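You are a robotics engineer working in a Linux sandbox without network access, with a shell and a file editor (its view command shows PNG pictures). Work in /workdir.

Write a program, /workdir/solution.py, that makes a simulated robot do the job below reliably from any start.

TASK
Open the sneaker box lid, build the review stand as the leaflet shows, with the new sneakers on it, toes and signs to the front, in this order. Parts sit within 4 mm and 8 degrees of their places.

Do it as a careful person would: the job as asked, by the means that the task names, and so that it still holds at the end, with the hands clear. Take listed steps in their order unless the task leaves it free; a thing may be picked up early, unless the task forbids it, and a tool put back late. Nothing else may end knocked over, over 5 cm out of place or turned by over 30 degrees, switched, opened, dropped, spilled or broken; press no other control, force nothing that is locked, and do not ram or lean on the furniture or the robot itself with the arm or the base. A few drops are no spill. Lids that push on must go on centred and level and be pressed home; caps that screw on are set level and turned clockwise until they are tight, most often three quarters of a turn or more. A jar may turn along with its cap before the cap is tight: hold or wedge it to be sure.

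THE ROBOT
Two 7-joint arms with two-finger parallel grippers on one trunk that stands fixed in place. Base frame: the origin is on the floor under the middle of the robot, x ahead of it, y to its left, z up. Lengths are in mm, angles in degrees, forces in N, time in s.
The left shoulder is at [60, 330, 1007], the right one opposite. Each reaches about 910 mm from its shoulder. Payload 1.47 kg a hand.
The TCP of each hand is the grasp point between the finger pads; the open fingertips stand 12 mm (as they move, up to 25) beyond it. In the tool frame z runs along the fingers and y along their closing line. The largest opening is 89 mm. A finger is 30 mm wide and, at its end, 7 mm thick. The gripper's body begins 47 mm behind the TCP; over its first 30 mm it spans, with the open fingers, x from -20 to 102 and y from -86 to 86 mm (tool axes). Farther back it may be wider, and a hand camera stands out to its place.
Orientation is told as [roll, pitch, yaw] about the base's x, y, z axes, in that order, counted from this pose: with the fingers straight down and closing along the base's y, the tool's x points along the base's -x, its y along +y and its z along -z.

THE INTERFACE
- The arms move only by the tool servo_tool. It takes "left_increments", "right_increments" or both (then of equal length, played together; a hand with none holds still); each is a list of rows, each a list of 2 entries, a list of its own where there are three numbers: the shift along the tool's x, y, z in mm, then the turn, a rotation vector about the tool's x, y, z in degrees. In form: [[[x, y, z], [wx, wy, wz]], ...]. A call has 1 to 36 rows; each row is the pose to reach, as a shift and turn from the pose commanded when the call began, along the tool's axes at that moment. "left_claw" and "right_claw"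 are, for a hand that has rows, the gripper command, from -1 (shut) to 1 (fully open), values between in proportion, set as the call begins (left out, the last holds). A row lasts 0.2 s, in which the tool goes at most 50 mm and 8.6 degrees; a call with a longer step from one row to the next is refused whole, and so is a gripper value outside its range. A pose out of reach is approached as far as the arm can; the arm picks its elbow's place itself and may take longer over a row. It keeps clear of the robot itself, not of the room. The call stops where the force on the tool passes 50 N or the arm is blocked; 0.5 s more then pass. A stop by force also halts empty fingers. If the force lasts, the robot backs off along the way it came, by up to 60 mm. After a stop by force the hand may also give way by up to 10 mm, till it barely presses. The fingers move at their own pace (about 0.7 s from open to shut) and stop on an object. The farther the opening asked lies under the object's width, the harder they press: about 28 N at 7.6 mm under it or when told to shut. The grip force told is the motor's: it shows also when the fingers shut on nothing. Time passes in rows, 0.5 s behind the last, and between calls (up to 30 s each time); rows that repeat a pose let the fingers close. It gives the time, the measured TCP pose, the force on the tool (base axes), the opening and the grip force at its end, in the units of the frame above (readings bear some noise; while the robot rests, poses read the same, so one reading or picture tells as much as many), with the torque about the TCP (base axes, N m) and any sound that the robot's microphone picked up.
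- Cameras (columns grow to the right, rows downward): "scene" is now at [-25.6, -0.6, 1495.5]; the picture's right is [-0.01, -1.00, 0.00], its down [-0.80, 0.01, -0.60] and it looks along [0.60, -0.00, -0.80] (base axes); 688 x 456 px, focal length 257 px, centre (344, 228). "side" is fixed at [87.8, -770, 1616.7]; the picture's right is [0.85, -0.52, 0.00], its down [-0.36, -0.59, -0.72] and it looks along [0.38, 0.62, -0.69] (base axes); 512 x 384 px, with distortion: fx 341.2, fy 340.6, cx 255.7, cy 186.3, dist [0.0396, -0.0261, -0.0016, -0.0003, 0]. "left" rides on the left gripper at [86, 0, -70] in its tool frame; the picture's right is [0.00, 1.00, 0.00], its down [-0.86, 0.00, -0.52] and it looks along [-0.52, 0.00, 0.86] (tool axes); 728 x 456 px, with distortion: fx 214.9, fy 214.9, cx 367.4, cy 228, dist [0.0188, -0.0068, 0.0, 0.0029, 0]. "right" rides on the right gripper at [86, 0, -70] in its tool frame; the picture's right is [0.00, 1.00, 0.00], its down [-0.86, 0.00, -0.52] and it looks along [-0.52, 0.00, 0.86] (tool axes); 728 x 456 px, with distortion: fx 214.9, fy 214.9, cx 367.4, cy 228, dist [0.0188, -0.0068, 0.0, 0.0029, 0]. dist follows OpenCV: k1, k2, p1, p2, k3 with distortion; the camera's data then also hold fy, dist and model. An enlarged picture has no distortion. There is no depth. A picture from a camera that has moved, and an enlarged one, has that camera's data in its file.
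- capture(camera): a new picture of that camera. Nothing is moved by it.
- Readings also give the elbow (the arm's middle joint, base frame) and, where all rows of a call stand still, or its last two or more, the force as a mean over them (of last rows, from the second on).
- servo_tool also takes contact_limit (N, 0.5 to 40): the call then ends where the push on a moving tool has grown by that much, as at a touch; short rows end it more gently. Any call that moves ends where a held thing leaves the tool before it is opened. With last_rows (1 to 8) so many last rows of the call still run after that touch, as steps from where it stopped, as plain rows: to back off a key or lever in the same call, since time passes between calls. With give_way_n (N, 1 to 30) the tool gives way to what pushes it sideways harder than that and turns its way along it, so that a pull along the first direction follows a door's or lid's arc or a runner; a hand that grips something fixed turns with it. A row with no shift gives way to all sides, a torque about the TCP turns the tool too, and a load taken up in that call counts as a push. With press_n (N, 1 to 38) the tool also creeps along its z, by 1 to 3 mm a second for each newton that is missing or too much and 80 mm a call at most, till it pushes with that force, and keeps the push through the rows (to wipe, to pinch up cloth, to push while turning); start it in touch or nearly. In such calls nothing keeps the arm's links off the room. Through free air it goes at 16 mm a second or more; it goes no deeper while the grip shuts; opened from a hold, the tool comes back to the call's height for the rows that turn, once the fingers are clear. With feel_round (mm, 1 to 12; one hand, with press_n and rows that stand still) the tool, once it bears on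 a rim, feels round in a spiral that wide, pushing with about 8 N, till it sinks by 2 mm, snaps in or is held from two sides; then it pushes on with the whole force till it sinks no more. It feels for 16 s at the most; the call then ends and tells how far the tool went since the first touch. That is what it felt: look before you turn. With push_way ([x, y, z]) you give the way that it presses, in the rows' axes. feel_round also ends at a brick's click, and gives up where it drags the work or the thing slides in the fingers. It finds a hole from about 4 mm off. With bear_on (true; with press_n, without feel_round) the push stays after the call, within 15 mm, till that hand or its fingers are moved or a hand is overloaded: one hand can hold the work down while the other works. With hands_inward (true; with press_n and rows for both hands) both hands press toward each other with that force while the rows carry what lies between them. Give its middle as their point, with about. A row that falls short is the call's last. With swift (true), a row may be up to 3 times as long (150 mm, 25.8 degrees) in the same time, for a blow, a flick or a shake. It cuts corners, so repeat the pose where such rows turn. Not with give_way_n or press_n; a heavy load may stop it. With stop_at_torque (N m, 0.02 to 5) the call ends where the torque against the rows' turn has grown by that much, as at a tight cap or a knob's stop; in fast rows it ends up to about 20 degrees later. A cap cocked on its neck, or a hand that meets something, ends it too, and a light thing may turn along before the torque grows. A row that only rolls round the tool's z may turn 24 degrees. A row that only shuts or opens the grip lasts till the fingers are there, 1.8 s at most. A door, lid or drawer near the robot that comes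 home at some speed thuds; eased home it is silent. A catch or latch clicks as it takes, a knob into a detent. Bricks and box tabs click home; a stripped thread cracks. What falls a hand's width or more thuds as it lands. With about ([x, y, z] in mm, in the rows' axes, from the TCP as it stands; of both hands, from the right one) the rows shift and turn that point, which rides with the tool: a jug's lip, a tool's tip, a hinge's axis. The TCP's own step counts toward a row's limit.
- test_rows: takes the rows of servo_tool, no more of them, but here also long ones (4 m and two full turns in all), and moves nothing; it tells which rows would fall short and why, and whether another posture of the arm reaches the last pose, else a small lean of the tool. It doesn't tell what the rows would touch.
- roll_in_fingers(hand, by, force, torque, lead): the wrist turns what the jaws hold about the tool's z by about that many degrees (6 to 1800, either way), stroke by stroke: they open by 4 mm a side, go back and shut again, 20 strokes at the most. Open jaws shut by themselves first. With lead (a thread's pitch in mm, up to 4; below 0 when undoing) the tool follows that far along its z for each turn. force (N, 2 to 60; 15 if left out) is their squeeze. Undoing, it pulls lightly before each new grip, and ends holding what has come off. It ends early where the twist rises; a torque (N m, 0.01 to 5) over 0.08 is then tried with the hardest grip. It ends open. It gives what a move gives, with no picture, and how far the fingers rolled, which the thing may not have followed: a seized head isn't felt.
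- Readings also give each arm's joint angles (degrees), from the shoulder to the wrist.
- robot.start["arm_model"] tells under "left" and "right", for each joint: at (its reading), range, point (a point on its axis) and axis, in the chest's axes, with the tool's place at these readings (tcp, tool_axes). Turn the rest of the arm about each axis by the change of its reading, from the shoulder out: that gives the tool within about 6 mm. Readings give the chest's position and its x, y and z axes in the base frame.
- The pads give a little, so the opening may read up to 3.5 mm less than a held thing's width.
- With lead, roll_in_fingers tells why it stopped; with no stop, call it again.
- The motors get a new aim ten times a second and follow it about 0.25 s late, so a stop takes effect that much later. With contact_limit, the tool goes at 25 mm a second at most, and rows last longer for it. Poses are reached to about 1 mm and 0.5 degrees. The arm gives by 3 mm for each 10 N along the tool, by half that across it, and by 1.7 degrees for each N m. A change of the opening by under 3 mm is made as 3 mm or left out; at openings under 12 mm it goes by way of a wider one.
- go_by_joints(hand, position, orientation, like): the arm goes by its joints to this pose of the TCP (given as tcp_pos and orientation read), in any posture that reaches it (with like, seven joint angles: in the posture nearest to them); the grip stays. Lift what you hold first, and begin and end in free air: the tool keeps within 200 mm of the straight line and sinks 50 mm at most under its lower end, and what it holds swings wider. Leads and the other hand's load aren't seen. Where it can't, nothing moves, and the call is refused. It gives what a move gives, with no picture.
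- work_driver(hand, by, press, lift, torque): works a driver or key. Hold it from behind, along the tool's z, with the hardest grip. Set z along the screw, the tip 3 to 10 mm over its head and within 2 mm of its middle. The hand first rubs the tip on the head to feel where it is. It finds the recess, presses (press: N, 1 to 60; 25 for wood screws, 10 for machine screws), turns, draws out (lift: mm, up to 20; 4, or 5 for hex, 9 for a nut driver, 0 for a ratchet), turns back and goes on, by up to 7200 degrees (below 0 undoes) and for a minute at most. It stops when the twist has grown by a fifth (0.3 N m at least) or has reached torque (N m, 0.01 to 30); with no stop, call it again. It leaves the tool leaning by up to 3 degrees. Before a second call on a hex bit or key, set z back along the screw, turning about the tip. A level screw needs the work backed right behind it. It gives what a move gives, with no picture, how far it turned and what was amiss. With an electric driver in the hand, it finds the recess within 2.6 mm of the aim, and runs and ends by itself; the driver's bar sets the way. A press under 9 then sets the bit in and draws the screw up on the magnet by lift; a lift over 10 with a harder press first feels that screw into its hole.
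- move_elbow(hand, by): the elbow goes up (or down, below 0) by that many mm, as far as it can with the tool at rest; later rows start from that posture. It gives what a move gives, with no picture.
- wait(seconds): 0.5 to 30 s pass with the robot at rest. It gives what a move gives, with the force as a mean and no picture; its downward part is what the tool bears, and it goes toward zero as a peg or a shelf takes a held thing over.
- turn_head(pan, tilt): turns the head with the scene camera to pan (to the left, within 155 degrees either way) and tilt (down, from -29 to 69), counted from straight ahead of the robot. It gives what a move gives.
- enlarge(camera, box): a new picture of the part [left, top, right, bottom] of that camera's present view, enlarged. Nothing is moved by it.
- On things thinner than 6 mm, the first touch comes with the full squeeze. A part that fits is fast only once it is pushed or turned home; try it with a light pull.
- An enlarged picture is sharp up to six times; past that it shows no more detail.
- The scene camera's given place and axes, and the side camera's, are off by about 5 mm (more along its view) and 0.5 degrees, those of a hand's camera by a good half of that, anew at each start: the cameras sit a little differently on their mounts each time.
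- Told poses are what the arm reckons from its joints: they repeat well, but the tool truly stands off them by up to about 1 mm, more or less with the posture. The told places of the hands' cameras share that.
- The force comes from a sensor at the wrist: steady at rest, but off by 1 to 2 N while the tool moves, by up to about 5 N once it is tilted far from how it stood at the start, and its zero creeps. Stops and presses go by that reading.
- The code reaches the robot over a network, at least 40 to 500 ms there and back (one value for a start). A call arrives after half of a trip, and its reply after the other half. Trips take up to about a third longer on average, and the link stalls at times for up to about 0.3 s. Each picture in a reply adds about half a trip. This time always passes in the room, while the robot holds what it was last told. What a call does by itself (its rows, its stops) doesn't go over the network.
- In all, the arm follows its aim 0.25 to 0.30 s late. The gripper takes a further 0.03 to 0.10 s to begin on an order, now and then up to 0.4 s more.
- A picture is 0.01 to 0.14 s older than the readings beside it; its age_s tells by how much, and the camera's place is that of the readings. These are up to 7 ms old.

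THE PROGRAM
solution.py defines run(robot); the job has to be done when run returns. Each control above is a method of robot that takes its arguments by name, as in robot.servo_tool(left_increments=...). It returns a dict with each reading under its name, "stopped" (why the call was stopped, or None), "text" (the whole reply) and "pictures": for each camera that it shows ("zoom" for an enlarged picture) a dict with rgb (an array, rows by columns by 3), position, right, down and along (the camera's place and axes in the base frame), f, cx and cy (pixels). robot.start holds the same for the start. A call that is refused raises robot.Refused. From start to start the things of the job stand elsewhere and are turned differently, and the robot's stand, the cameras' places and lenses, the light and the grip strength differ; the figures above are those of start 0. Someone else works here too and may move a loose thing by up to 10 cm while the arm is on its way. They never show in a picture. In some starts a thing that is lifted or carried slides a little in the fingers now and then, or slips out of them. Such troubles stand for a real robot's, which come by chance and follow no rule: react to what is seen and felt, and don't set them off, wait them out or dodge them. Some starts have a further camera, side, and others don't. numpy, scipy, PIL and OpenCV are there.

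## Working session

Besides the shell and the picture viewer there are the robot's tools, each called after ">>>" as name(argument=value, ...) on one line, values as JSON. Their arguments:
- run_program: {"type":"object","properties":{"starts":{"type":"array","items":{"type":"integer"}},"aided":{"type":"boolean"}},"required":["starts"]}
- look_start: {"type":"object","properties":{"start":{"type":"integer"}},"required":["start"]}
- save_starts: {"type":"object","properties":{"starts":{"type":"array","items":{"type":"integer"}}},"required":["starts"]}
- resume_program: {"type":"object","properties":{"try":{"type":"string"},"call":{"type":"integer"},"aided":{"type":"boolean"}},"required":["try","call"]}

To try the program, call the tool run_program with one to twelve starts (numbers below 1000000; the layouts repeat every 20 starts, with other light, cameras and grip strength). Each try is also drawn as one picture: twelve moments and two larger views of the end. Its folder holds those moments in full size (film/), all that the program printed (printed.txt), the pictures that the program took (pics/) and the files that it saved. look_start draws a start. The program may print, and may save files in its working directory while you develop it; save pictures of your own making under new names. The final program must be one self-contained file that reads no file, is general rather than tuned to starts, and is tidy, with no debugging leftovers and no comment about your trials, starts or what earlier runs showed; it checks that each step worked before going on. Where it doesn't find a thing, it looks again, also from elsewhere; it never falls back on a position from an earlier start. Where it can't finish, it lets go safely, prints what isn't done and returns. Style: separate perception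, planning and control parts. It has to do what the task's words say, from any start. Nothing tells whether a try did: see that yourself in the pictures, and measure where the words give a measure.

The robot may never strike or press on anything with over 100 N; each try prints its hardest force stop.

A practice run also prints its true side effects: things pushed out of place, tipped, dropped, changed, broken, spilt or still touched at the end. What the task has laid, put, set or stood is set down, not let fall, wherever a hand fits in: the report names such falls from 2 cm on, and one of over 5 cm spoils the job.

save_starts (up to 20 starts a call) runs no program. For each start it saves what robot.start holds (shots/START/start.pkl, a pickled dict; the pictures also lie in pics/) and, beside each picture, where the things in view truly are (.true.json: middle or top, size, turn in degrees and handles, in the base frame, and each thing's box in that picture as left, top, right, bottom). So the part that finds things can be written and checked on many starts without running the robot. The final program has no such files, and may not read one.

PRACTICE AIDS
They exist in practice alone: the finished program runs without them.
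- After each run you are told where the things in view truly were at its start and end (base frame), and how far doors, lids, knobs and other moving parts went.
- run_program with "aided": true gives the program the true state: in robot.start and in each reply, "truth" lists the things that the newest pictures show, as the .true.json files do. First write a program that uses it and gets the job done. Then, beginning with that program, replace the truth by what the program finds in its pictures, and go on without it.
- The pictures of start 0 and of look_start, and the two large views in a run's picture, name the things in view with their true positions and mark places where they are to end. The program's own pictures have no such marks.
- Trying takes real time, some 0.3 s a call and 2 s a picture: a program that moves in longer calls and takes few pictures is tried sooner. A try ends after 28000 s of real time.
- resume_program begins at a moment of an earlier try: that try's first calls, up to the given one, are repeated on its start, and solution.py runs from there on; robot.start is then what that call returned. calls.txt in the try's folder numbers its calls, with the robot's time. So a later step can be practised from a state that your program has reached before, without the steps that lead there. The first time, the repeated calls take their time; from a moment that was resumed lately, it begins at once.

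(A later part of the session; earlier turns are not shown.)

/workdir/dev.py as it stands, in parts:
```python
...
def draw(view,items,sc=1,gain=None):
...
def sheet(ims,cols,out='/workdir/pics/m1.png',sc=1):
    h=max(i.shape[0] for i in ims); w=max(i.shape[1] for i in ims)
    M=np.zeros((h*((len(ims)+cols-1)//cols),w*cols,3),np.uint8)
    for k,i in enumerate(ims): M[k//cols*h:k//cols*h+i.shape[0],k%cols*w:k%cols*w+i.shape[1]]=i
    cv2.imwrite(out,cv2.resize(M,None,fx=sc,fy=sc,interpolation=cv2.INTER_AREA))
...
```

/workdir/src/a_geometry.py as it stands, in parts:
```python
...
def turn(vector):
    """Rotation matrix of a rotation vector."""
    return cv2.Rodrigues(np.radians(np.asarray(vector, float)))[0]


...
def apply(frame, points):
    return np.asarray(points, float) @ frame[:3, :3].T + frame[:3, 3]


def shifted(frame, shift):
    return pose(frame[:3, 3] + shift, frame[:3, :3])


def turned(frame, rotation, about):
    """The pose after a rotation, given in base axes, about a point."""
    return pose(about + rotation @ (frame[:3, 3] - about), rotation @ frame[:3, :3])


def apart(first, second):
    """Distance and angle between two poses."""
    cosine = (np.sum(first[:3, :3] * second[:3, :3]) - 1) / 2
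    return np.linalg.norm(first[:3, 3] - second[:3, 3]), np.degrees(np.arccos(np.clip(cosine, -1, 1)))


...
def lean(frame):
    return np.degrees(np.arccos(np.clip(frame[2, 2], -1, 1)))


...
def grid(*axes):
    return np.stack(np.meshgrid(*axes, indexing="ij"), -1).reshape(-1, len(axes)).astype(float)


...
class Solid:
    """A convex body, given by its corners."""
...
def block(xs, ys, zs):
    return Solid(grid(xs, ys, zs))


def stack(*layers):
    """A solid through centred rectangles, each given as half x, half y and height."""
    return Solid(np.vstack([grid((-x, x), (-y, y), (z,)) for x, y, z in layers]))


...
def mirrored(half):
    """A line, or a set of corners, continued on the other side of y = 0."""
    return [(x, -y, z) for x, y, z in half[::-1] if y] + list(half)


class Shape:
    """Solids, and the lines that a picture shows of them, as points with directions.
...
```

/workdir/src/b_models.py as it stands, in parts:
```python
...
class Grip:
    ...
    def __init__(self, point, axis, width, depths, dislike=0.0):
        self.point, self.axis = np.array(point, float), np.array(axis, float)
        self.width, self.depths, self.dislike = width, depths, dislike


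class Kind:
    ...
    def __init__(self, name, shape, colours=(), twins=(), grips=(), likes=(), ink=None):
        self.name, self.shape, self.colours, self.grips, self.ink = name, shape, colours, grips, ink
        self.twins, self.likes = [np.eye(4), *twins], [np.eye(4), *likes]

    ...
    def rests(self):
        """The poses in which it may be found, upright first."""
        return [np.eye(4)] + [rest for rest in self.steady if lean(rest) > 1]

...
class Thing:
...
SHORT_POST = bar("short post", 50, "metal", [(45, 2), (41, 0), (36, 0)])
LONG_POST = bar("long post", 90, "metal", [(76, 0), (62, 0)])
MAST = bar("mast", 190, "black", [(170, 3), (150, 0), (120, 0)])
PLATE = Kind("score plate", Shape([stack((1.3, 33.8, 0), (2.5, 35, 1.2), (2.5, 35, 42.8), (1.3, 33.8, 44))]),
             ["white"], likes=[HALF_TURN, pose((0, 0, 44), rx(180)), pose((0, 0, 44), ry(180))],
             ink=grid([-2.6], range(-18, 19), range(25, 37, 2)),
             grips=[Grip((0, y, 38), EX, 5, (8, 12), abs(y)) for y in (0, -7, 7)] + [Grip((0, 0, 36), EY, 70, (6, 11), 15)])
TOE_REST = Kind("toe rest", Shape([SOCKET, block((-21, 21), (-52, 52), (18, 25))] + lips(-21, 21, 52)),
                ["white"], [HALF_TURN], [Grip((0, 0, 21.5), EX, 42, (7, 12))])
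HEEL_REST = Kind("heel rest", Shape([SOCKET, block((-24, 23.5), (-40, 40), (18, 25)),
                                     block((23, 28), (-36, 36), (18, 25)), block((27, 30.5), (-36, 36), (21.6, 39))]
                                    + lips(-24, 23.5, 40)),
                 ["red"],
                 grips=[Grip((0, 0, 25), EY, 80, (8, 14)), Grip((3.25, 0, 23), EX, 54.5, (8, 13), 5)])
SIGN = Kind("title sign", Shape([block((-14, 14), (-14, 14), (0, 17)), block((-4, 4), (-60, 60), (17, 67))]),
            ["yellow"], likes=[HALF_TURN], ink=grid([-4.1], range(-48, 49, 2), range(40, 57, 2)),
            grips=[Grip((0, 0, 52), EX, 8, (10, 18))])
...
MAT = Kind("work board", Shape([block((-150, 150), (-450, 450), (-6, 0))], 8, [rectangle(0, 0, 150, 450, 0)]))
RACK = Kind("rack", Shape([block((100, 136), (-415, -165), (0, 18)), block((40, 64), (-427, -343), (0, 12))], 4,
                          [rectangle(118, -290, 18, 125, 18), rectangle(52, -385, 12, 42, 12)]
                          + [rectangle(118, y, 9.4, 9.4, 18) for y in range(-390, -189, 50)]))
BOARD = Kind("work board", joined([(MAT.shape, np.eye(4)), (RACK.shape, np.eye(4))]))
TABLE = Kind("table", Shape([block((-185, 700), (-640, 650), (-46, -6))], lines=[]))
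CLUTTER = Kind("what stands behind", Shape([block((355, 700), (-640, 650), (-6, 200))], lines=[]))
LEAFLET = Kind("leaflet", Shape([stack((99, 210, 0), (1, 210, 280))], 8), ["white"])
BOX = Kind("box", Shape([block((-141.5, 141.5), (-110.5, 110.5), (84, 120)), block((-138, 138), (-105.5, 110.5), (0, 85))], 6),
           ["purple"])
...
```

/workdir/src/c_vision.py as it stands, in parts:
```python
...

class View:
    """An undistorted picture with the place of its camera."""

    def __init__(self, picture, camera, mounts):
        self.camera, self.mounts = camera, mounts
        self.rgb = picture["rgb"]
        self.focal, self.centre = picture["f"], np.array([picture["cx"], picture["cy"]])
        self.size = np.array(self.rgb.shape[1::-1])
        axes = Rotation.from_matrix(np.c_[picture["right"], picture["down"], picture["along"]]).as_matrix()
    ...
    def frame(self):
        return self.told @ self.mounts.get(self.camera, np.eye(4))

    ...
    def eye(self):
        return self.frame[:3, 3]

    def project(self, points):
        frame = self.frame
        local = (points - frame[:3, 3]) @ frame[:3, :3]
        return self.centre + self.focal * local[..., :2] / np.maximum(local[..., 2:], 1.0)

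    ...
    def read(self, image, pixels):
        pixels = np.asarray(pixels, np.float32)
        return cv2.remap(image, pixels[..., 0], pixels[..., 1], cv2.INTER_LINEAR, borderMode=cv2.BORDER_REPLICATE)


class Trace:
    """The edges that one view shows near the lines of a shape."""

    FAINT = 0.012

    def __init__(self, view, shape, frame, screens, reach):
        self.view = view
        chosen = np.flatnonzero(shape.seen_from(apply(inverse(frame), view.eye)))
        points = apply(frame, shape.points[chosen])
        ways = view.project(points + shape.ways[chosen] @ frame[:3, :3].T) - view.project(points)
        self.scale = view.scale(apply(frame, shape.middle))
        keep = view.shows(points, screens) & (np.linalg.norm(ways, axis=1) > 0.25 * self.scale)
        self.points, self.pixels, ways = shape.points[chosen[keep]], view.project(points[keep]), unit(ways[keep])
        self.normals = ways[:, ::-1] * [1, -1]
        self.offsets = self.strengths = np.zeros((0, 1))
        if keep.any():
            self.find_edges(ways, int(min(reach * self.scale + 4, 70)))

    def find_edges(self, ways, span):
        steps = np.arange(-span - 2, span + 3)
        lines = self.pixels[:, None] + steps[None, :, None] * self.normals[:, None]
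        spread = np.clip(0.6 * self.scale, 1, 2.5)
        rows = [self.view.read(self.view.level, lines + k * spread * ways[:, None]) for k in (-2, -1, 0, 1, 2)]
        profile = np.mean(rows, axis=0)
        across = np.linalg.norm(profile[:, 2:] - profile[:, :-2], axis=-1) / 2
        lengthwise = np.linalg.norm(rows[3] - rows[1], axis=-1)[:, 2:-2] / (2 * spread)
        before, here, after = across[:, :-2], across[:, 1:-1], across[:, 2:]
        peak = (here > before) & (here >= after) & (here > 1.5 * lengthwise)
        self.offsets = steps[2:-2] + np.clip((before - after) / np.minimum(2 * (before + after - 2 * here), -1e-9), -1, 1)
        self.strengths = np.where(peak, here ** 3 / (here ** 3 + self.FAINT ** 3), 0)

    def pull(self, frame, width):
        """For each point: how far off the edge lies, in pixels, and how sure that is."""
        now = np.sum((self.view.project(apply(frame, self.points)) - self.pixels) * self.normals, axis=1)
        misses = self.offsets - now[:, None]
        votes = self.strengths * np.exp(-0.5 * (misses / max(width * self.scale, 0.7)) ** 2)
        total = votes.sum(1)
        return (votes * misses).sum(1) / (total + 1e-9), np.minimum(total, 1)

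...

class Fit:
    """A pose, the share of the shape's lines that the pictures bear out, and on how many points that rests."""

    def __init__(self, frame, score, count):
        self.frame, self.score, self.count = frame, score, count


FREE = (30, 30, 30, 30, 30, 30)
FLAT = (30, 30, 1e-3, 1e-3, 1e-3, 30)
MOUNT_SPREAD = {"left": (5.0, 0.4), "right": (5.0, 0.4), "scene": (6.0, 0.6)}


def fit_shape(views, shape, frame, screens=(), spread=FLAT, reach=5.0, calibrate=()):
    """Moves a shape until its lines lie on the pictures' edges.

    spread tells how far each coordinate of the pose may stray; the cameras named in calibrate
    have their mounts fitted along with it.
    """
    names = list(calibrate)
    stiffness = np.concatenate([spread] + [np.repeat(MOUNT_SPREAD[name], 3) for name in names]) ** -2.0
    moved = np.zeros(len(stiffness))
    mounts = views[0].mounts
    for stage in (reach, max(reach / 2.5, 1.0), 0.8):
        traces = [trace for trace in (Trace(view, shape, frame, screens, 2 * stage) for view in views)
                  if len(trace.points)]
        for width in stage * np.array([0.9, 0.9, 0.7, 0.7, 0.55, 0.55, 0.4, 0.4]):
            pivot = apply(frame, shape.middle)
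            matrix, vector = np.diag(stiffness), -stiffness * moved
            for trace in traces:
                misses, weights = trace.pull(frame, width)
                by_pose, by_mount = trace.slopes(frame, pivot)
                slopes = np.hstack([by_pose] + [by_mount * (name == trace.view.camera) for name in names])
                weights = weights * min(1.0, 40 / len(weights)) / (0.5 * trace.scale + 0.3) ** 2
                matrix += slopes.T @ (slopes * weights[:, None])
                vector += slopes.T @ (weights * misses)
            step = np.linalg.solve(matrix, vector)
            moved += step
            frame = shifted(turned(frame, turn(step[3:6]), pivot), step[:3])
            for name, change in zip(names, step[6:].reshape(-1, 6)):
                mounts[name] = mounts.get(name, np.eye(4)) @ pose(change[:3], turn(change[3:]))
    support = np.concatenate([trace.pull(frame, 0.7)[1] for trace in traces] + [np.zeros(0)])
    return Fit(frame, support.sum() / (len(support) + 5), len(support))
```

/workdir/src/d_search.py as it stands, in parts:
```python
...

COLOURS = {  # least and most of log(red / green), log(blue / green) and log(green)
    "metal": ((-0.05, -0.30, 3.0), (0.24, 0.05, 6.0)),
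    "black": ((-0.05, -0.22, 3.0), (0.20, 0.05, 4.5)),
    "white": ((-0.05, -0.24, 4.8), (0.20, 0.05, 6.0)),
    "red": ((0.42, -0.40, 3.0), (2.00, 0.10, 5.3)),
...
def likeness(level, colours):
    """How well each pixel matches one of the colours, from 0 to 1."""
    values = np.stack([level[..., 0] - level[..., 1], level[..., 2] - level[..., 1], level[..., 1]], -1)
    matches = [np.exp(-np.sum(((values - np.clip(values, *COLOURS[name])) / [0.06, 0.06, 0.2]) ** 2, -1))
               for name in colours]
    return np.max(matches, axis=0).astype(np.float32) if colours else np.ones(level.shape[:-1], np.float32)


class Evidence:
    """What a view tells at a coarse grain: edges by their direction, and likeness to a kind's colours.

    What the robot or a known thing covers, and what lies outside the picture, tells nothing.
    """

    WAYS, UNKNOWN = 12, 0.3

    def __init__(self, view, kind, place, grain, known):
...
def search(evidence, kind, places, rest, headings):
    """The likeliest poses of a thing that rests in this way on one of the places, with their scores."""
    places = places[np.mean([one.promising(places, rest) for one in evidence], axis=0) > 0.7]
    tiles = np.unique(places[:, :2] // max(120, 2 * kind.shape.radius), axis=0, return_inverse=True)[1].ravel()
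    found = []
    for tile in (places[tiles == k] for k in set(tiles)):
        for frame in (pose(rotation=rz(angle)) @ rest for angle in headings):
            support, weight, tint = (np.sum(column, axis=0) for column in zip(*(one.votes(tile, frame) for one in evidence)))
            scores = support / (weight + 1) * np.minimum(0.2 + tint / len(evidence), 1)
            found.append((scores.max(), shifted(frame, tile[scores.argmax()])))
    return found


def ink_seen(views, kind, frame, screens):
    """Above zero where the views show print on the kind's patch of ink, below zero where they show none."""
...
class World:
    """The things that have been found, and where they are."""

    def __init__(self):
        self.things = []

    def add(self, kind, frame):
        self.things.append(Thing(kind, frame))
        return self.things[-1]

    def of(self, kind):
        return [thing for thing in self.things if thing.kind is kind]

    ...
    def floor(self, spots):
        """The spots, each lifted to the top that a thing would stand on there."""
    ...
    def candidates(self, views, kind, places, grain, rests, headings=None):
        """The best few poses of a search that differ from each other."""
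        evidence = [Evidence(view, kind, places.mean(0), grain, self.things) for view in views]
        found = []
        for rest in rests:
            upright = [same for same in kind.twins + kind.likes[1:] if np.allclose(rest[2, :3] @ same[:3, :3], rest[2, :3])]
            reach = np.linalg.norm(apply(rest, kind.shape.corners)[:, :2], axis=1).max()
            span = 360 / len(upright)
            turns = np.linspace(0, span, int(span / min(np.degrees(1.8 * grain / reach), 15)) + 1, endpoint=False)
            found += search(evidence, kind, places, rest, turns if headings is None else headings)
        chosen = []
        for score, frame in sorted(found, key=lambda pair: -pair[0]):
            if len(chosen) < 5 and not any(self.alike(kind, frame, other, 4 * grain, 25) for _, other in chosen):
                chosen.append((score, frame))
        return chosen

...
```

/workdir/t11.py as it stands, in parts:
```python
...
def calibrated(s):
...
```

View /workdir/pics/m1.png

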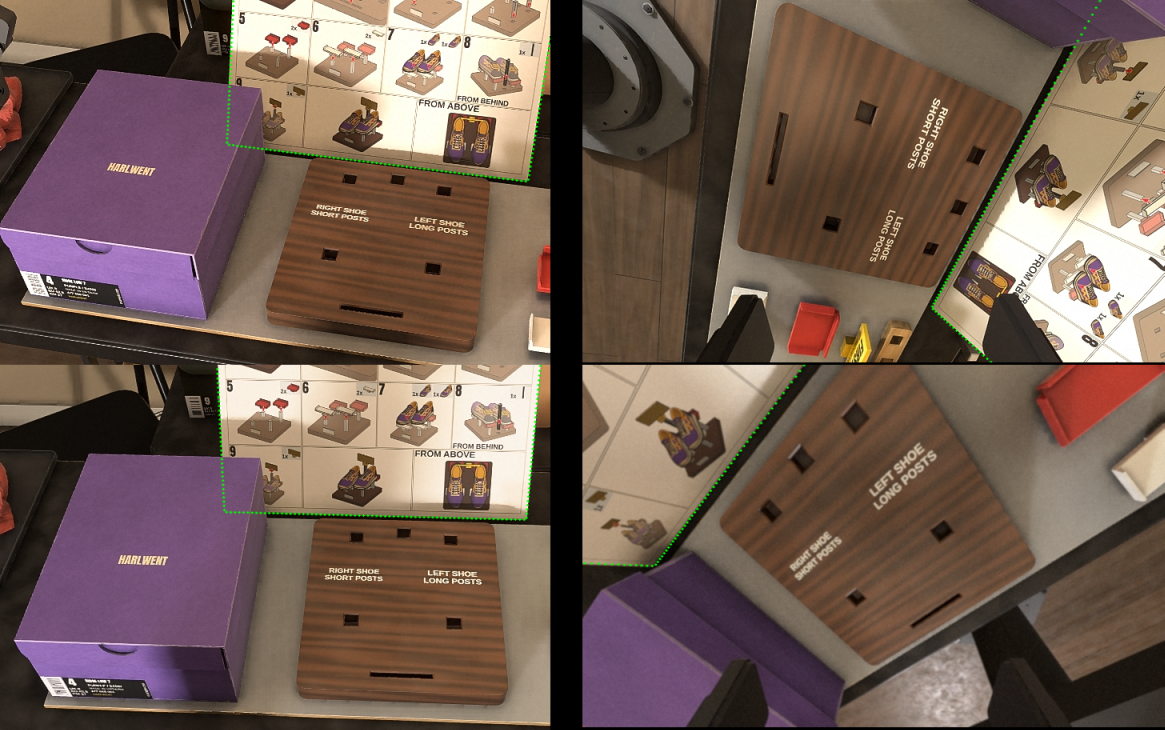

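```bash
cd /workdir && python3 - <<'E'
s=open('src/b_models.py').read()
s=s.replace('''Shape([stack((99, 210, 0), (1, 210, 280))], 8), ["white"])''','''Shape([Solid(mirrored([(-98, 211, 0), (-98, 211, 3), (52, 211, 262), (98, 211, 0)]))], 8,
                                [mirrored([(-98, 0, 3), (-98, 211, 3), (52, 211, 262), (52, 0, 262)])]), ["white"])''')
s=s.replace('''(RACK.shape, np.eye(4))]))''','''(RACK.shape, np.eye(4))]), ["grey"])''')
open('src/b_models.py','w').write(s)
s=open('src/a_geometry.py').read()
s=s.replace("return [(x, -y, z) for x, y, z in half[::-1] if y] + list(half)","return [(x, -y, z) for x, y, z in half[:0:-1]] + [(half[0][0], -half[0][1], half[0][2])] * (half[0][1] != 0) + list(half)")
s=s.replace("return [(x, -y, z) for x, y, z in half[:0:-1]] + [(half[0][0], -half[0][1], half[0][2])] * (half[0][1] != 0) + list(half)","return [(x, -y, z) for x, y, z in half[::-1]] + list(half[half[0][1] == 0:])")
open('src/a_geometry.py','w').write(s)
s=open('src/d_search.py').read()
s=s.replace('''    "white":''','''    "grey": ((-0.05, -0.24, 4.5), (0.19, 0.05, 5.3)),
    "white":''')
s+='''
    def settle(self, views, kind, frame, skipped=(), reach=4.0):
        """The best pose near a guess: as it rests there or, where the pictures differ, tipped."""
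        screens = self.screens(*skipped)
        best = fit_shape(views, kind.shape, frame, screens, FLAT, reach)
        if best.score < self.SURE and len(views) > 1:
            centre = apply(frame, kind.shape.middle)
            tipped = max((fit_shape(views, kind.shape, turned(frame, turn(tip), centre), screens, TIPPED, reach + 1)
                          for tip in ((0, 0, 0), (13, 0, 0), (-13, 0, 0), (0, 13, 0), (0, -13, 0))), key=lambda fit: fit.score)
            best = tipped if tipped.score > best.score + 0.07 else best
        return best
'''
s=s.replace('''    """The things that have been found, and where they are."""
''','''    """The things that have been found, and where they are."""

    SURE = 0.6
''')
open('src/d_search.py','w').write(s)
s=open('src/c_vision.py').read()
s=s.replace('FREE = (30, 30, 30, 30, 30, 30)','TIPPED = (30, 30, 6, 15, 15, 30)')
open('src/c_vision.py','w').write(s)
E
cat > t17.py <<'E'
from t11 import *
import time,sys
for s in map(int,sys.argv[1:]):
    V,T,W,g=calibrated(s); vs=[V[n] for n in('s_right','sur0','sur1')]; M=W.of(MAT)[0].frame
    for t in T:
        if t.kind in(BOX,LEAFLET): W.add(t.kind,t.frame)
    places=W.floor(apply(M,grid(np.arange(-180,290,3),np.arange(-620,-40,3),[0]))[:,:2])
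    for k in (SIGN,HEEL_REST,HEEL_REST,TOE_REST,TOE_REST,PLATE,MAST,LONG_POST,LONG_POST,SHORT_POST,SHORT_POST,SHORT_POST):
        t0=time.time(); c=W.candidates(vs,k,places,3,k.rests[:2 if k is SHORT_POST else 1]); t1=time.time()
        fits=[fit_shape(vs,k.shape,f,W.screens(),reach=4) for _,f in c[:3]]; i=np.argmax([f.score+a[0] for f,a in zip(fits,c)]); f=W.settle(vs,k,fits[i].frame)
        fr=f.frame; ink=''
        if k.ink is not None: ink=[ink_seen(vs,k,fr@l,W.screens()) for l in k.likes]; fr=fr@k.likes[np.argmax(ink)]; ink=np.array(ink)
        th=W.add(k,fr); tr=min((t for t in T if t.kind is k),key=lambda t:np.linalg.norm(t.middle-th.middle))
        print(s,f'{k.name:11s} {t1-t0:4.1f} {time.time()-t1:3.1f}',' '.join(f'{a[0]:.2f}/{q.score:.2f}' for a,q in zip(c,fits)),i,f'{f.score:.2f}',(th.middle-tr.middle).round(1),round(min(apart(th.frame,tr.frame@w)[1] for w in k.twins),1),ink)
E
python3 t17.py 21 29 34 26
```

```text
21 title sign   1.9 0.1 0.77/0.60 0.63/0.60 0.38/0.31 0 0.60 [-0.7  0.3  0.5] 0.5 [0.27 0.  ]
21 heel rest    4.0 0.2 0.83/0.61 0.78/0.55 0.70/0.40 0 0.61 [-0.1 -0.1  0.5] 0.0 
21 heel rest    4.1 0.4 0.78/0.55 0.70/0.40 0.66/0.38 0 0.54 [-0.2  0.5  0.5] 0.7 
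21 toe rest     4.8 0.2 0.89/0.63 0.83/0.66 0.48/0.30 0 0.63 [-1.  -0.4  0.5] 0.2 
21 toe rest     4.9 0.2 0.83/0.66 0.45/0.27 0.38/0.24 0 0.66 [-0.3  0.1  0.5] 0.4 
21 score plate  3.1 0.3 0.71/0.41 0.58/0.33 0.47/0.27 0 0.40 [ 2.4 -0.5 -0. ] 4.7 [0.27 0.   0.   0.  ]
21 mast         2.0 0.1 0.54/0.68 0.46/0.68 0.41/0.39 0 0.68 [-0.2  0.1  0. ] 0.7 
21 long post    2.6 0.1 0.57/0.66 0.48/0.29 0.47/0.37 0 0.66 [-0.4  0.2  0. ] 0.2 
21 long post    2.8 0.1 0.54/0.63 0.48/0.29 0.47/0.37 0 0.63 [-0.5  0.3  0. ] 0.2 
21 short post   4.9 0.1 0.73/0.63 0.69/0.63 0.57/0.40 0 0.63 [-1.2  1.   0. ] 0.8 
21 short post   4.9 0.2 0.69/0.63 0.54/0.28 0.49/0.26 0 0.64 [-0.4 -0.4  0. ] 0.4 
21 short post   4.7 0.3 0.54/0.28 0.49/0.26 0.48/0.34 2 0.51 [171.5   3.9 -22.1] 92.1 
29 title sign   1.4 0.3 0.81/0.58 0.67/0.58 0.38/0.24 0 0.58 [ 0.6 -1.   0.5] 0.1 [0.24 0.  ]
29 heel rest    2.9 0.3 0.84/0.55 0.71/0.44 0.58/0.32 0 0.55 [ 0.8 -1.   0.5] 0.3 
29 heel rest    3.0 0.4 0.58/0.32 0.55/0.30 0.41/0.21 0 0.58 [ 1.3 -1.8 -2.3] 19.1 
29 toe rest     4.6 0.4 0.84/0.60 0.82/0.61 0.46/0.23 0 0.60 [ 0.2 -0.8  0.5] 0.1 
29 toe rest     5.0 0.2 0.82/0.61 0.46/0.23 0.37/0.21 0 0.61 [-0.1 -1.2  0.5] 0.1 
29 score plate  3.1 0.3 0.58/0.40 0.56/0.29 0.51/0.31 0 0.41 [ 0.8 -1.7  0. ] 0.8 [0.23 0.   0.   0.  ]
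29 mast         1.9 0.1 0.58/0.72 0.51/0.33 0.46/0.40 0 0.72 [ 0.3 -1.1  0. ] 1.0 
29 long post    2.5 0.3 0.55/0.58 0.52/0.35 0.50/0.26 0 0.58 [ 0.6 -1.2  0. ] 0.8 
29 long post    2.3 0.3 0.53/0.58 0.52/0.35 0.50/0.26 0 0.58 [ 0.7 -1.2  0. ] 0.4 
29 short post   4.4 0.1 0.76/0.55 0.68/0.63 0.61/0.55 1 0.63 [ 0.2 -1.3  0. ] 0.8 
29 short post   4.3 0.3 0.76/0.55 0.61/0.55 0.53/0.26 0 0.55 [ 0.6 -0.8  0. ] 0.8 
29 short post   4.7 0.3 0.50/0.30 0.50/0.23 0.49/0.32 2 0.32 [ 52.   40.4 -17. ] 97.6 
34 title sign   1.4 0.1 0.80/0.62 0.66/0.62 0.38/0.25 0 0.62 [ 0.1 -0.2  0.5] 0.1 [0.26 0.  ]
34 heel rest    3.2 0.3 0.83/0.58 0.79/0.54 0.68/0.47 0 0.58 [ 0.7 -0.6  0.5] 0.4 
34 heel rest    2.9 0.3 0.79/0.54 0.61/0.37 0.47/0.26 0 0.54 [-0.3  0.   0.5] 0.2 
34 toe rest     4.1 0.1 0.89/0.62 0.80/0.70 0.44/0.30 0 0.62 [-0.2 -0.4  0.5] 0.0 
34 toe rest     4.5 0.2 0.80/0.70 0.42/0.32 0.40/0.21 0 0.70 [ 0.4 -0.3  0.5] 0.4 
34 score plate  2.9 0.3 0.57/0.34 0.56/0.34 0.49/0.34 0 0.34 [ 2.7 -1.1  0. ] 5.2 [0.   0.26 0.   0.05]
34 mast         2.0 0.3 0.54/0.59 0.42/0.28 0.41/0.26 0 0.59 [ 0.2 -0.3  0. ] 1.2 
34 long post    2.5 0.1 0.57/0.66 0.43/0.39 0.42/0.42 0 0.66 [ 0.3 -0.3  0. ] 0.4 
34 long post    2.6 0.1 0.57/0.65 0.43/0.39 0.42/0.42 0 0.65 [ 0.3 -0.3  0. ] 0.2 
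34 short post   5.0 0.1 0.72/0.63 0.57/0.57 0.53/0.35 0 0.63 [0.7 0.1 0. ] 0.1 
34 short post   5.1 0.3 0.57/0.57 0.53/0.35 0.49/0.29 0 0.57 [0.8 0.4 0. ] 29.0 
34 short post   5.2 0.3 0.53/0.35 0.49/0.29 0.48/0.31 0 0.35 [-150.4  177.4   12.9] 90.5 
26 title sign   1.7 0.1 0.74/0.61 0.57/0.61 0.46/0.33 0 0.62 [ 0.5 -0.6  0.5] 0.2 [-0.17  0.  ]
26 heel rest    3.4 0.3 0.85/0.56 0.84/0.52 0.70/0.40 0 0.56 [ 0.3 -0.9  0.5] 0.7 
26 heel rest    3.1 0.3 0.84/0.52 0.69/0.46 0.45/0.22 0 0.52 [ 0.8 -0.1  0.5] 0.6 
26 toe rest     3.9 0.2 0.85/0.68 0.76/0.60 0.46/0.44 0 0.67 [-0.2 -0.1  0.5] 0.3 
26 toe rest     4.4 0.2 0.76/0.60 0.42/0.30 0.41/0.26 0 0.60 [-0.9 -0.9  0.5] 0.5 
26 score plate  2.8 0.3 0.70/0.48 0.57/0.33 0.53/0.26 0 0.48 [-0.2 -1.4  0. ] 0.4 [0.24 0.   0.   0.  ]
26 mast         2.2 0.1 0.60/0.79 0.47/0.42 0.45/0.41 0 0.80 [-0.1 -1.   0. ] 0.5 
26 long post    2.5 0.2 0.56/0.66 0.55/0.63 0.47/0.41 0 0.65 [ 0.3 -1.   0. ] 0.3 
26 long post    2.6 0.1 0.54/0.64 0.47/0.41 0.45/0.24 0 0.64 [ 0.6 -0.9  0. ] 0.1 
26 short post   5.1 0.1 0.69/0.64 0.52/0.27 0.49/0.62 0 0.65 [ 0.8 -0.7  0. ] 0.2 
26 short post   5.0 0.1 0.50/0.24 0.49/0.62 0.48/0.28 1 0.63 [-1.2 -1.   0. ] 0.5 
26 short post   4.6 0.3 0.50/0.24 0.48/0.28 0.48/0.24 1 0.28 [  11.3 -144.7  -17. ] 91.1 
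```

```bash
cd /workdir && cat >> t17.py <<'E'
    ims=[]
    for t in (W.of(PLATE)[0],W.of(SHORT_POST)[1]):
        for v in vs:
            c=v.project(t.middle).astype(int)*4; a=draw(v,[(t.kind.shape,t.frame)],4); a=cv2.copyMakeBorder(a,200,200,200,200,0); ims.append(a[c[1]:c[1]+400,c[0]:c[0]+400])
    ims+=[cv2.imread(f)[:400,164:564] for f in sorted(glob.glob('runs/009_start2/0_*.png'))[:3]]
    sheet(ims,3)
E
python3 t17.py 34 >/dev/null; ls runs/009_start2/*.png | head -12
```

```text
runs/009_start2/0_done.png
runs/009_start2/0_held.png
runs/009_start2/0_over.png
runs/009_start2/0_pre.png
runs/009_start2/10_done.png
runs/009_start2/10_held.png
runs/009_start2/10_over.png
runs/009_start2/10_pre.png
runs/009_start2/1_done.png
runs/009_start2/1_held.png
runs/009_start2/1_over.png
runs/009_start2/1_pre.png
```

View /workdir/pics/m1.png

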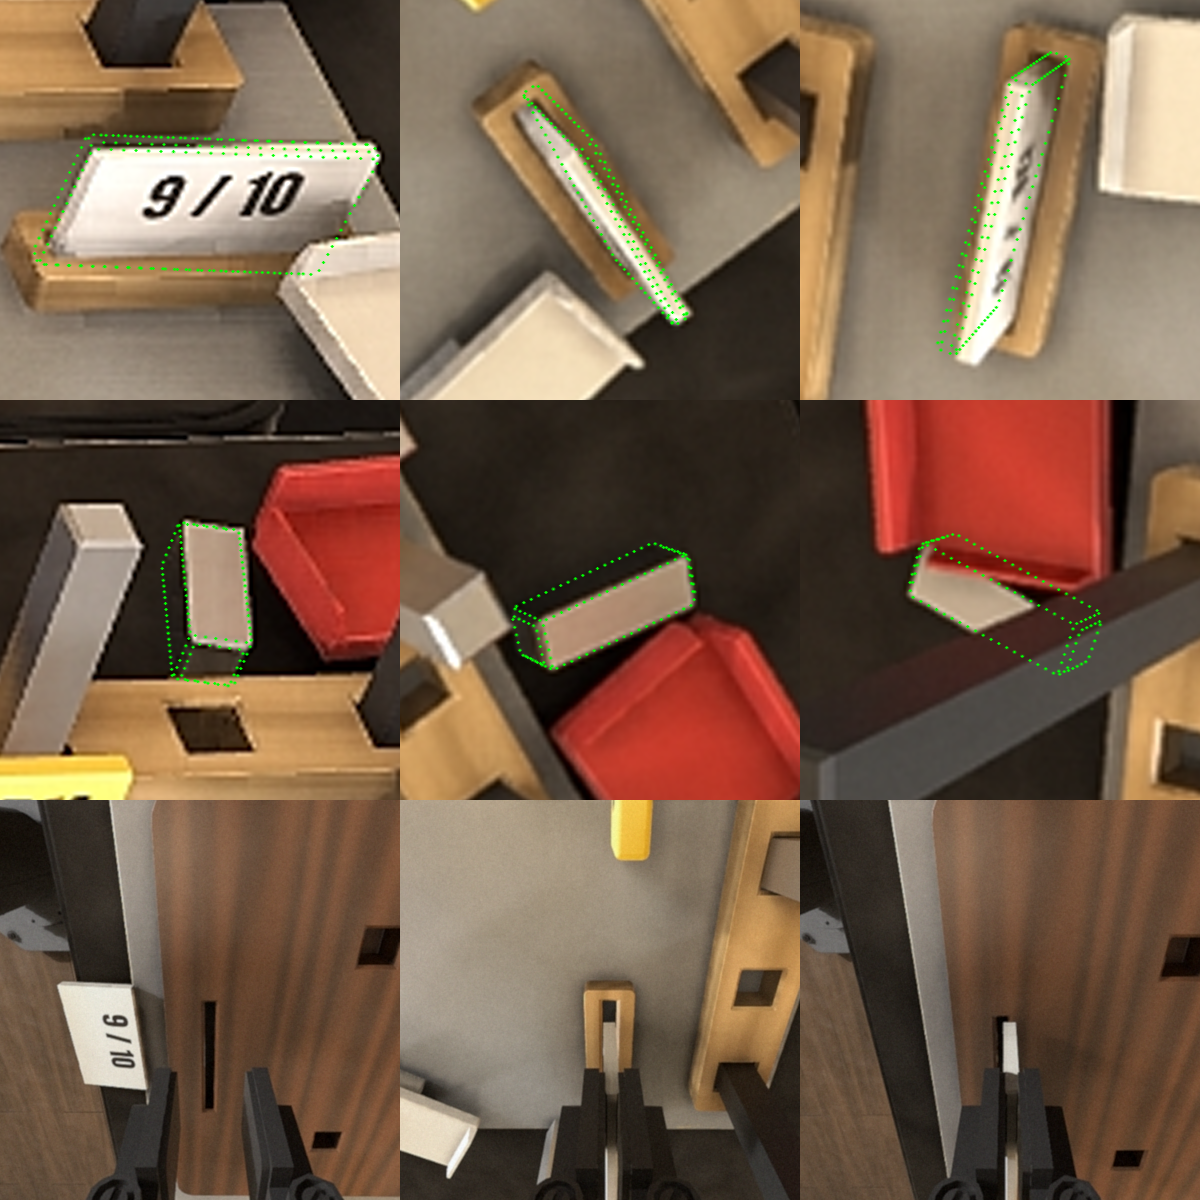

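```bash
cd /workdir && python3 - <<'E'
s=open('src/d_search.py').read()
a=s.index('COLOURS = {'); b=s.index('class Evidence:')
col=s[a:b]; s=s[:a]+s[b:]
s=s[:s.index('    def settle(')]+'''    def settle(self, views, kind, frame, skipped=(), reach=4.0):
        """The best pose near a guess: as it rests there or, where the pictures differ, tipped."""
        screens = self.screens(*skipped)
        best = max((fit_kind(views, kind, frame, screens, FLAT, width) for width in (reach, 1.8)), key=lambda fit: fit.score)
        if best.score < self.SURE and len(views) > 1:
            centre = apply(frame, kind.shape.middle)
            tipped = max((fit_kind(views, kind, turned(frame, turn(tip), centre), screens, TIPPED, reach + 1)
                          for tip in ((0, 0, 0), (13, 0, 0), (-13, 0, 0), (0, 13, 0), (0, -13, 0))), key=lambda fit: fit.score)
            best = tipped if tipped.score > best.score + 0.07 else best
        return best
'''
s=s.replace('len(chosen) < 5','len(chosen) < 10')
open('src/d_search.py','w').write(s)
s=open('src/c_vision.py').read()
s=s.replace('class View:',col+'class View:')
s=s.replace('''    """The edges that one view shows near the lines of a shape."""''','''    """The edges that one view shows near the lines of a thing; those beside its colour count most."""''')
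s=s.replace('''    def __init__(self, view, shape, frame, screens, reach):
        self.view = view
''','''    def __init__(self, view, kind, frame, screens, reach):
        self.view, self.colours, shape = view, kind.colours, kind.shape
''')
s=s.replace('''        self.strengths = np.where(peak, here ** 3 / (here ** 3 + self.FAINT ** 3), 0)
''','''        tint = likeness(profile, self.colours)
        self.strengths = (peak * here ** 3 / (here ** 3 + self.FAINT ** 3)
                          * np.minimum(0.25 + np.maximum(tint[:, :-4], tint[:, 4:]), 1))
''')
s=s.replace('''def fit_shape(views, shape, frame,''','''def fit_kind(views, kind, frame,''').replace('Moves a shape until','Moves a thing until').replace('Trace(view, shape, frame, screens, 2 * stage)','Trace(view, kind, frame, screens, 2 * stage)').replace('pivot = apply(frame, shape.middle)','pivot = apply(frame, kind.shape.middle)')
open('src/c_vision.py','w').write(s)
s=open('src/b_models.py').read()
s=s.replace('Shape([stack((1.3, 33.8, 0), (2.5, 35, 1.2), (2.5, 35, 42.8), (1.3, 33.8, 44))])','Shape([block((-2.4, 2.4), (-34.8, 34.8), (0, 44))], 2.5)')
open('src/b_models.py','w').write(s)
E
sed -i 's/fit_shape(\(.*\),BASE.shape,/fit_kind(\1,BASE,/; s/fit_shape(\(.*\),BOARD.shape,/fit_kind(\1,BOARD,/; s/fit_shape(\(.*\),joined(\(.*\)),np.eye(4)/fit_kind(\1,Kind("",joined(\2)),np.eye(4)/' t11.py; sed -i 's/R=rz(t\[.yaw.\])@ry(90)/R=rz(-t["yaw"])@ry(90)/' t11.py
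cat > t17.py <<'E'
from t11 import *
import time,sys
for s in map(int,sys.argv[1:]):
    V,T,W,g=calibrated(s); vs=[V[n] for n in('s_right','sur0','sur1')]; M=W.of(MAT)[0].frame
    for t in T:
        if t.kind in(BOX,LEAFLET): W.add(t.kind,t.frame)
    places=W.floor(apply(M,grid(np.arange(-180,290,3),np.arange(-620,-40,3),[0]))[:,:2]); o=f'{s} cal {g.score:.2f}'
    for k,n in ((SIGN,1),(HEEL_REST,2),(TOE_REST,2),(PLATE,1),(MAST,1),(LONG_POST,2),(SHORT_POST,2)):
        c=W.candidates(vs,k,places,3,k.rests[:2 if k is SHORT_POST else 1]); o+=f'\n   {k.name:11s}'
        fits=sorted(((W.settle(vs,k,f),i) for i,(_,f) in enumerate(c)),key=lambda a:-a[0].score); got=0
        for f,i in fits:
            th=Thing(k,f.frame)
            if any(np.linalg.norm(t.middle-th.middle)<16 for t in W.of(k)): continue
            if got==n: o+=f' next {f.score:.2f} lean {lean(f.frame):.0f}'; break
            if k.ink is not None: th.frame=th.frame@k.likes[np.argmax([ink_seen(vs,k,th.frame@l,W.screens()) for l in k.likes])]
            W.things.append(th); got+=1; tr=min((t for t in T if t.kind is k),key=lambda t:np.linalg.norm(t.middle-th.middle))
            o+=f' #{i} {f.score:.2f} e{np.linalg.norm(th.middle-tr.middle):.1f} a{min(apart(th.frame,tr.frame@w)[1] for w in k.twins):.1f} |'
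    print(o)
E
python3 t17.py 21 29 34 26 > /tmp/a & python3 t17.py 25 30 35 38 > /tmp/b; wait; cat /tmp/a /tmp/b
```

```text
21 cal 0.68
   title sign  #1 0.60 e0.9 a0.5 | next 0.28 lean 17
   heel rest   #0 0.61 e0.5 a0.0 | #1 0.54 e0.7 a0.8 | next 0.26 lean 0
   toe rest    #1 0.66 e0.6 a0.4 | #0 0.63 e1.2 a0.2 | next 0.23 lean 0
   score plate #0 0.58 e0.6 a0.0 | next 0.33 lean 15
   mast        #0 0.64 e0.2 a0.7 | next 0.29 lean 0
   long post   #1 0.64 e0.4 a0.2 | #0 0.57 e0.5 a0.2 | next 0.51 lean 12
   short post  #1 0.64 e0.7 a0.3 | #0 0.63 e1.6 a0.7 | next 0.44 lean 95
29 cal 0.66
   title sign  #0 0.58 e1.3 a0.1 | next 0.16 lean 0
   heel rest   #2 0.58 e3.2 a19.1 | #0 0.55 e1.4 a0.2 | next 0.23 lean 20
   toe rest    #1 0.61 e1.3 a0.1 | #0 0.60 e1.0 a0.1 | next 0.23 lean 0
   score plate #0 0.45 e1.4 a0.8 | next 0.38 lean 7
   mast        #0 0.68 e1.2 a1.1 | next 0.40 lean 0
   long post   #0 0.57 e1.4 a0.9 | #3 0.35 e99.9 a44.3 | next 0.29 lean 0
   short post  #0 0.62 e1.4 a0.9 | #9 0.31 e14.7 a1.0 | next 0.30 lean 0
34 cal 0.69
   title sign  #0 0.62 e0.6 a0.1 | next 0.29 lean 0
   heel rest   #6 0.62 e1.2 a1.0 | #1 0.54 e0.6 a0.2 | next 0.30 lean 6
   toe rest    #1 0.70 e0.7 a0.4 | #0 0.62 e0.7 a0.0 | next 0.31 lean 0
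   score plate #0 0.50 e0.4 a0.3 | next 0.46 lean 15
   mast        #6 0.58 e0.6 a1.8 | next 0.28 lean 0
   long post   #1 0.65 e0.4 a0.4 | #0 0.65 e0.4 a0.3 | next 0.53 lean 11
   short post  #0 0.63 e0.7 a0.1 | #1 0.56 e0.9 a1.0 | next 0.44 lean 93
26 cal 0.62
   title sign  #0 0.62 e0.9 a0.2 | next 0.32 lean 0
   heel rest   #0 0.56 e1.1 a0.7 | #1 0.52 e0.9 a0.6 | next 0.26 lean 7
   toe rest    #0 0.67 e0.6 a0.3 | #1 0.60 e1.4 a0.5 | next 0.28 lean 10
   score plate #0 0.52 e1.4 a0.5 | next 0.35 lean 22
   mast        #0 0.78 e1.0 a0.5 | next 0.44 lean 0
   long post   #0 0.66 e1.1 a0.4 | #1 0.61 e1.0 a0.1 | next 0.41 lean 0
   short post  #0 0.64 e1.1 a0.2 | #4 0.63 e1.5 a0.5 | next 0.38 lean 90
25 cal 0.67
   title sign  #1 0.56 e1.3 a0.1 | next 0.29 lean 0
   heel rest   #1 0.59 e1.3 a0.7 | #0 0.53 e0.7 a0.1 | next 0.20 lean 0
   toe rest    #3 0.66 e2.3 a2.2 | #0 0.61 e1.4 a0.1 | next 0.33 lean 0
   score plate #0 0.51 e1.8 a0.7 | next 0.45 lean 8
   mast        #0 0.70 e1.4 a0.5 | next 0.49 lean 0
   long post   #0 0.64 e1.3 a0.3 | #4 0.50 e116.8 a5.3 | next 0.37 lean 7
   short post  #0 0.60 e1.1 a1.0 | #1 0.42 e353.3 a89.0 | next 0.40 lean 25
30 cal 0.70
   title sign  #0 0.60 e1.2 a0.2 | next 0.28 lean 0
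   heel rest   #0 0.59 e1.4 a0.2 | #1 0.58 e1.4 a0.2 | next 0.26 lean 2
   toe rest    #0 0.63 e1.7 a0.1 | #1 0.57 e1.5 a0.1 | next 0.31 lean 0
   score plate #1 0.56 e1.5 a0.0 | next 0.30 lean 15
   mast        #8 0.64 e1.3 a1.2 | next 0.45 lean 0
   long post   #0 0.63 e1.3 a0.8 | #3 0.56 e1.4 a0.7 | next 0.44 lean 3
   short post  #2 0.75 e2.7 a1.9 | #1 0.50 e0.9 a3.5 | next 0.36 lean 90
35 cal 0.69
   title sign  #0 0.53 e1.3 a0.5 | next 0.23 lean 17
   heel rest   #0 0.59 e0.7 a0.6 | #2 0.55 e0.3 a16.9 | next 0.22 lean 0
   toe rest    #0 0.63 e0.6 a0.3 | #1 0.59 e1.5 a0.5 | next 0.24 lean 2
   score plate #0 0.48 e1.2 a0.4 | next 0.46 lean 17
   mast        #0 0.69 e1.7 a0.6 | next 0.42 lean 0
   long post   #0 0.57 e0.4 a0.6 | #6 0.57 e0.5 a0.1 | next 0.37 lean 0
   short post  #3 0.68 e3.1 a1.3 | #2 0.48 e1.0 a67.9 | next 0.46 lean 87
38 cal 0.63
   title sign  #0 0.58 e1.5 a0.5 | next 0.29 lean 7
   heel rest   #0 0.55 e1.9 a0.2 | #1 0.51 e1.9 a0.1 | next 0.23 lean 0
   toe rest    #1 0.59 e1.5 a0.1 | #0 0.56 e2.0 a0.5 | next 0.29 lean 0
   score plate #1 0.46 e5.5 a19.5 | next 0.30 lean 11
   mast        #0 0.73 e0.8 a0.1 | next 0.49 lean 0
   long post   #0 0.62 e0.8 a0.5 | #5 0.51 e0.7 a0.1 | next 0.37 lean 13
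   short post  #2 0.55 e3.8 a90.2 | #4 0.54 e449.4 a27.0 | next 0.52 lean 0
```

```bash
cd /workdir && python3 - <<'E'
s=open('src/c_vision.py').read()
s=s.replace('''    support = np.concatenate([trace.pull(frame, 0.7)[1] for trace in traces] + [np.zeros(0)])
    return Fit(frame, support.sum() / (len(support) + 5), len(support))
''','''    return Fit(frame, traces)
''')
a=s.index('class Fit:'); b=s.index('TIPPED =')
s=s[:a]+'''class Fit:
    """A pose, and a score from 0 to 1 that is high only if every view bears out the lines of every direction."""

    def __init__(self, frame, traces):
        self.frame, self.count = frame, sum(len(trace.points) for trace in traces)
        groups = [support[trace.axes == axis] for trace, support in ((one, one.pull(frame, 0.8)[1]) for one in traces)
                  for axis in set(trace.axes)]
        weights = np.sqrt([len(group) for group in groups] + [3])
        self.score = np.exp(np.average(np.log([group.mean() + 0.06 for group in groups] + [0.2]), weights=weights))


'''+s[b:]
s=s.replace('''        self.normals = ways[:, ::-1] * [1, -1]
''','''        self.normals, self.axes = ways[:, ::-1] * [1, -1], np.abs(shape.ways[chosen[keep]]).argmax(1)
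''')
open('src/c_vision.py','w').write(s)
s=open('src/d_search.py').read()
s=s.replace('''            found.append((scores.max(), shifted(frame, tile[scores.argmax()])))
''','''            for _ in range(3):
                found.append((scores.max(), shifted(frame, tile[scores.argmax()])))
                scores[np.linalg.norm(tile - tile[scores.argmax()], axis=1) < 0.5 * kind.shape.radius] = 0
''')
s=s.replace('''        for score, frame in sorted(found, key=lambda pair: -pair[0]):
            if len(chosen) < 10 and not''','''        for score, frame in sorted(found, key=lambda pair: -pair[0])[:300]:
            if len(chosen) < 16 and not''')
s=s.replace("if best.score < self.SURE and len(views) > 1:","if tipping and best.score < self.SURE:").replace("skipped=(), reach=4.0):","skipped=(), reach=4.0, tipping=False):")
open('src/d_search.py','w').write(s)
E
sed -i 's/(W.settle(vs,k,f),i)/(W.settle(vs,k,f,tipping=k in(HEEL_REST,) and i<4),i)/' t17.py
python3 t17.py 21 29 34 26 > /tmp/a & python3 t17.py 25 30 35 38 > /tmp/b; wait; cat /tmp/a /tmp/b | grep -v "toe\|title"
```

```text
21 cal 0.75
   heel rest   #0 0.68 e0.5 a0.0 | #1 0.59 e0.7 a0.8 | next 0.29 lean 0
   score plate #0 0.61 e0.6 a0.0 | next 0.31 lean 0
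   mast        #0 0.68 e0.2 a0.7 | next 0.34 lean 0
   long post   #1 0.67 e0.4 a0.2 | #0 0.63 e0.5 a0.2 | next 0.38 lean 0
   short post  #1 0.67 e0.7 a0.3 | #0 0.65 e1.6 a0.7 | next 0.41 lean 90
29 cal 0.73
   heel rest   #2 0.63 e3.2 a19.1 | #0 0.60 e1.4 a0.2 | next 0.24 lean 0
   score plate #0 0.45 e1.4 a0.8 | next 0.31 lean 0
   mast        #0 0.70 e1.2 a1.2 | next 0.36 lean 0
   long post   #0 0.59 e1.4 a0.9 | #1 0.58 e1.5 a0.4 | next 0.35 lean 0
   short post  #1 0.64 e1.4 a0.9 | #0 0.52 e1.1 a0.7 | next 0.35 lean 90
34 cal 0.75
   heel rest   #0 0.65 e1.0 a0.4 | #1 0.59 e0.6 a0.2 | next 0.30 lean 0
   score plate #0 0.56 e0.4 a0.3 | next 0.32 lean 0
   mast        #7 0.65 e0.6 a1.8 | next 0.31 lean 0
   long post   #1 0.69 e0.4 a0.4 | #0 0.68 e0.4 a0.3 | next 0.37 lean 0
   short post  #0 0.67 e0.7 a0.1 | #1 0.62 e0.9 a1.0 | next 0.36 lean 90
26 cal 0.69
   heel rest   #0 0.62 e1.1 a0.7 | #1 0.60 e0.9 a0.6 | next 0.30 lean 0
   score plate #0 0.56 e1.4 a0.5 | next 0.30 lean 0
   mast        #0 0.78 e1.0 a0.5 | next 0.43 lean 0
   long post   #0 0.66 e1.1 a0.4 | #1 0.61 e1.0 a0.1 | next 0.41 lean 0
   short post  #5 0.67 e1.5 a0.5 | #0 0.63 e1.1 a0.2 | next 0.35 lean 0
25 cal 0.74
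   heel rest   #1 0.64 e1.3 a0.7 | #0 0.59 e0.7 a0.1 | next 0.28 lean 0
   score plate #0 0.57 e1.8 a0.7 | next 0.34 lean 0
   mast        #0 0.67 e1.4 a0.5 | next 0.39 lean 0
   long post   #0 0.65 e1.3 a0.3 | #1 0.61 e1.2 a0.3 | next 0.51 lean 0
   short post  #1 0.72 e1.4 a0.7 | #0 0.62 e1.1 a1.0 | next 0.35 lean 90
30 cal 0.76
   heel rest   #1 0.65 e1.4 a0.2 | #0 0.64 e1.4 a0.2 | next 0.29 lean 0
   score plate #1 0.56 e1.5 a0.0 | next 0.34 lean 0
   mast        #12 0.69 e1.3 a1.2 | next 0.40 lean 0
   long post   #0 0.65 e1.3 a0.8 | #3 0.60 e1.4 a0.7 | next 0.40 lean 0
   short post  #0 0.68 e1.4 a0.4 | #1 0.58 e0.9 a2.4 | next 0.38 lean 0
35 cal 0.76
   heel rest   #0 0.63 e0.7 a0.6 | #2 0.62 e0.3 a16.9 | next 0.30 lean 0
   score plate #0 0.50 e1.2 a0.4 | next 0.28 lean 0
   mast        #0 0.65 e0.5 a1.5 | next 0.32 lean 0
   long post   #0 0.60 e0.4 a0.6 | #1 0.60 e0.5 a0.0 | next 0.35 lean 0
   short post  #0 0.58 e1.3 a0.4 | #2 0.54 e1.0 a67.9 | next 0.35 lean 90
38 cal 0.70
   heel rest   #0 0.59 e1.9 a0.2 | #1 0.54 e1.9 a0.1 | next 0.27 lean 0
   score plate #0 0.52 e1.4 a1.0 | next 0.30 lean 0
   mast        #0 0.73 e0.8 a0.1 | next 0.45 lean 0
   long post   #0 0.61 e0.8 a0.5 | #5 0.54 e0.7 a0.1 | next 0.38 lean 0
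   short post  #0 0.54 e1.2 a0.4 | #2 0.39 e1.5 a89.0 | next 0.36 lean 90
```

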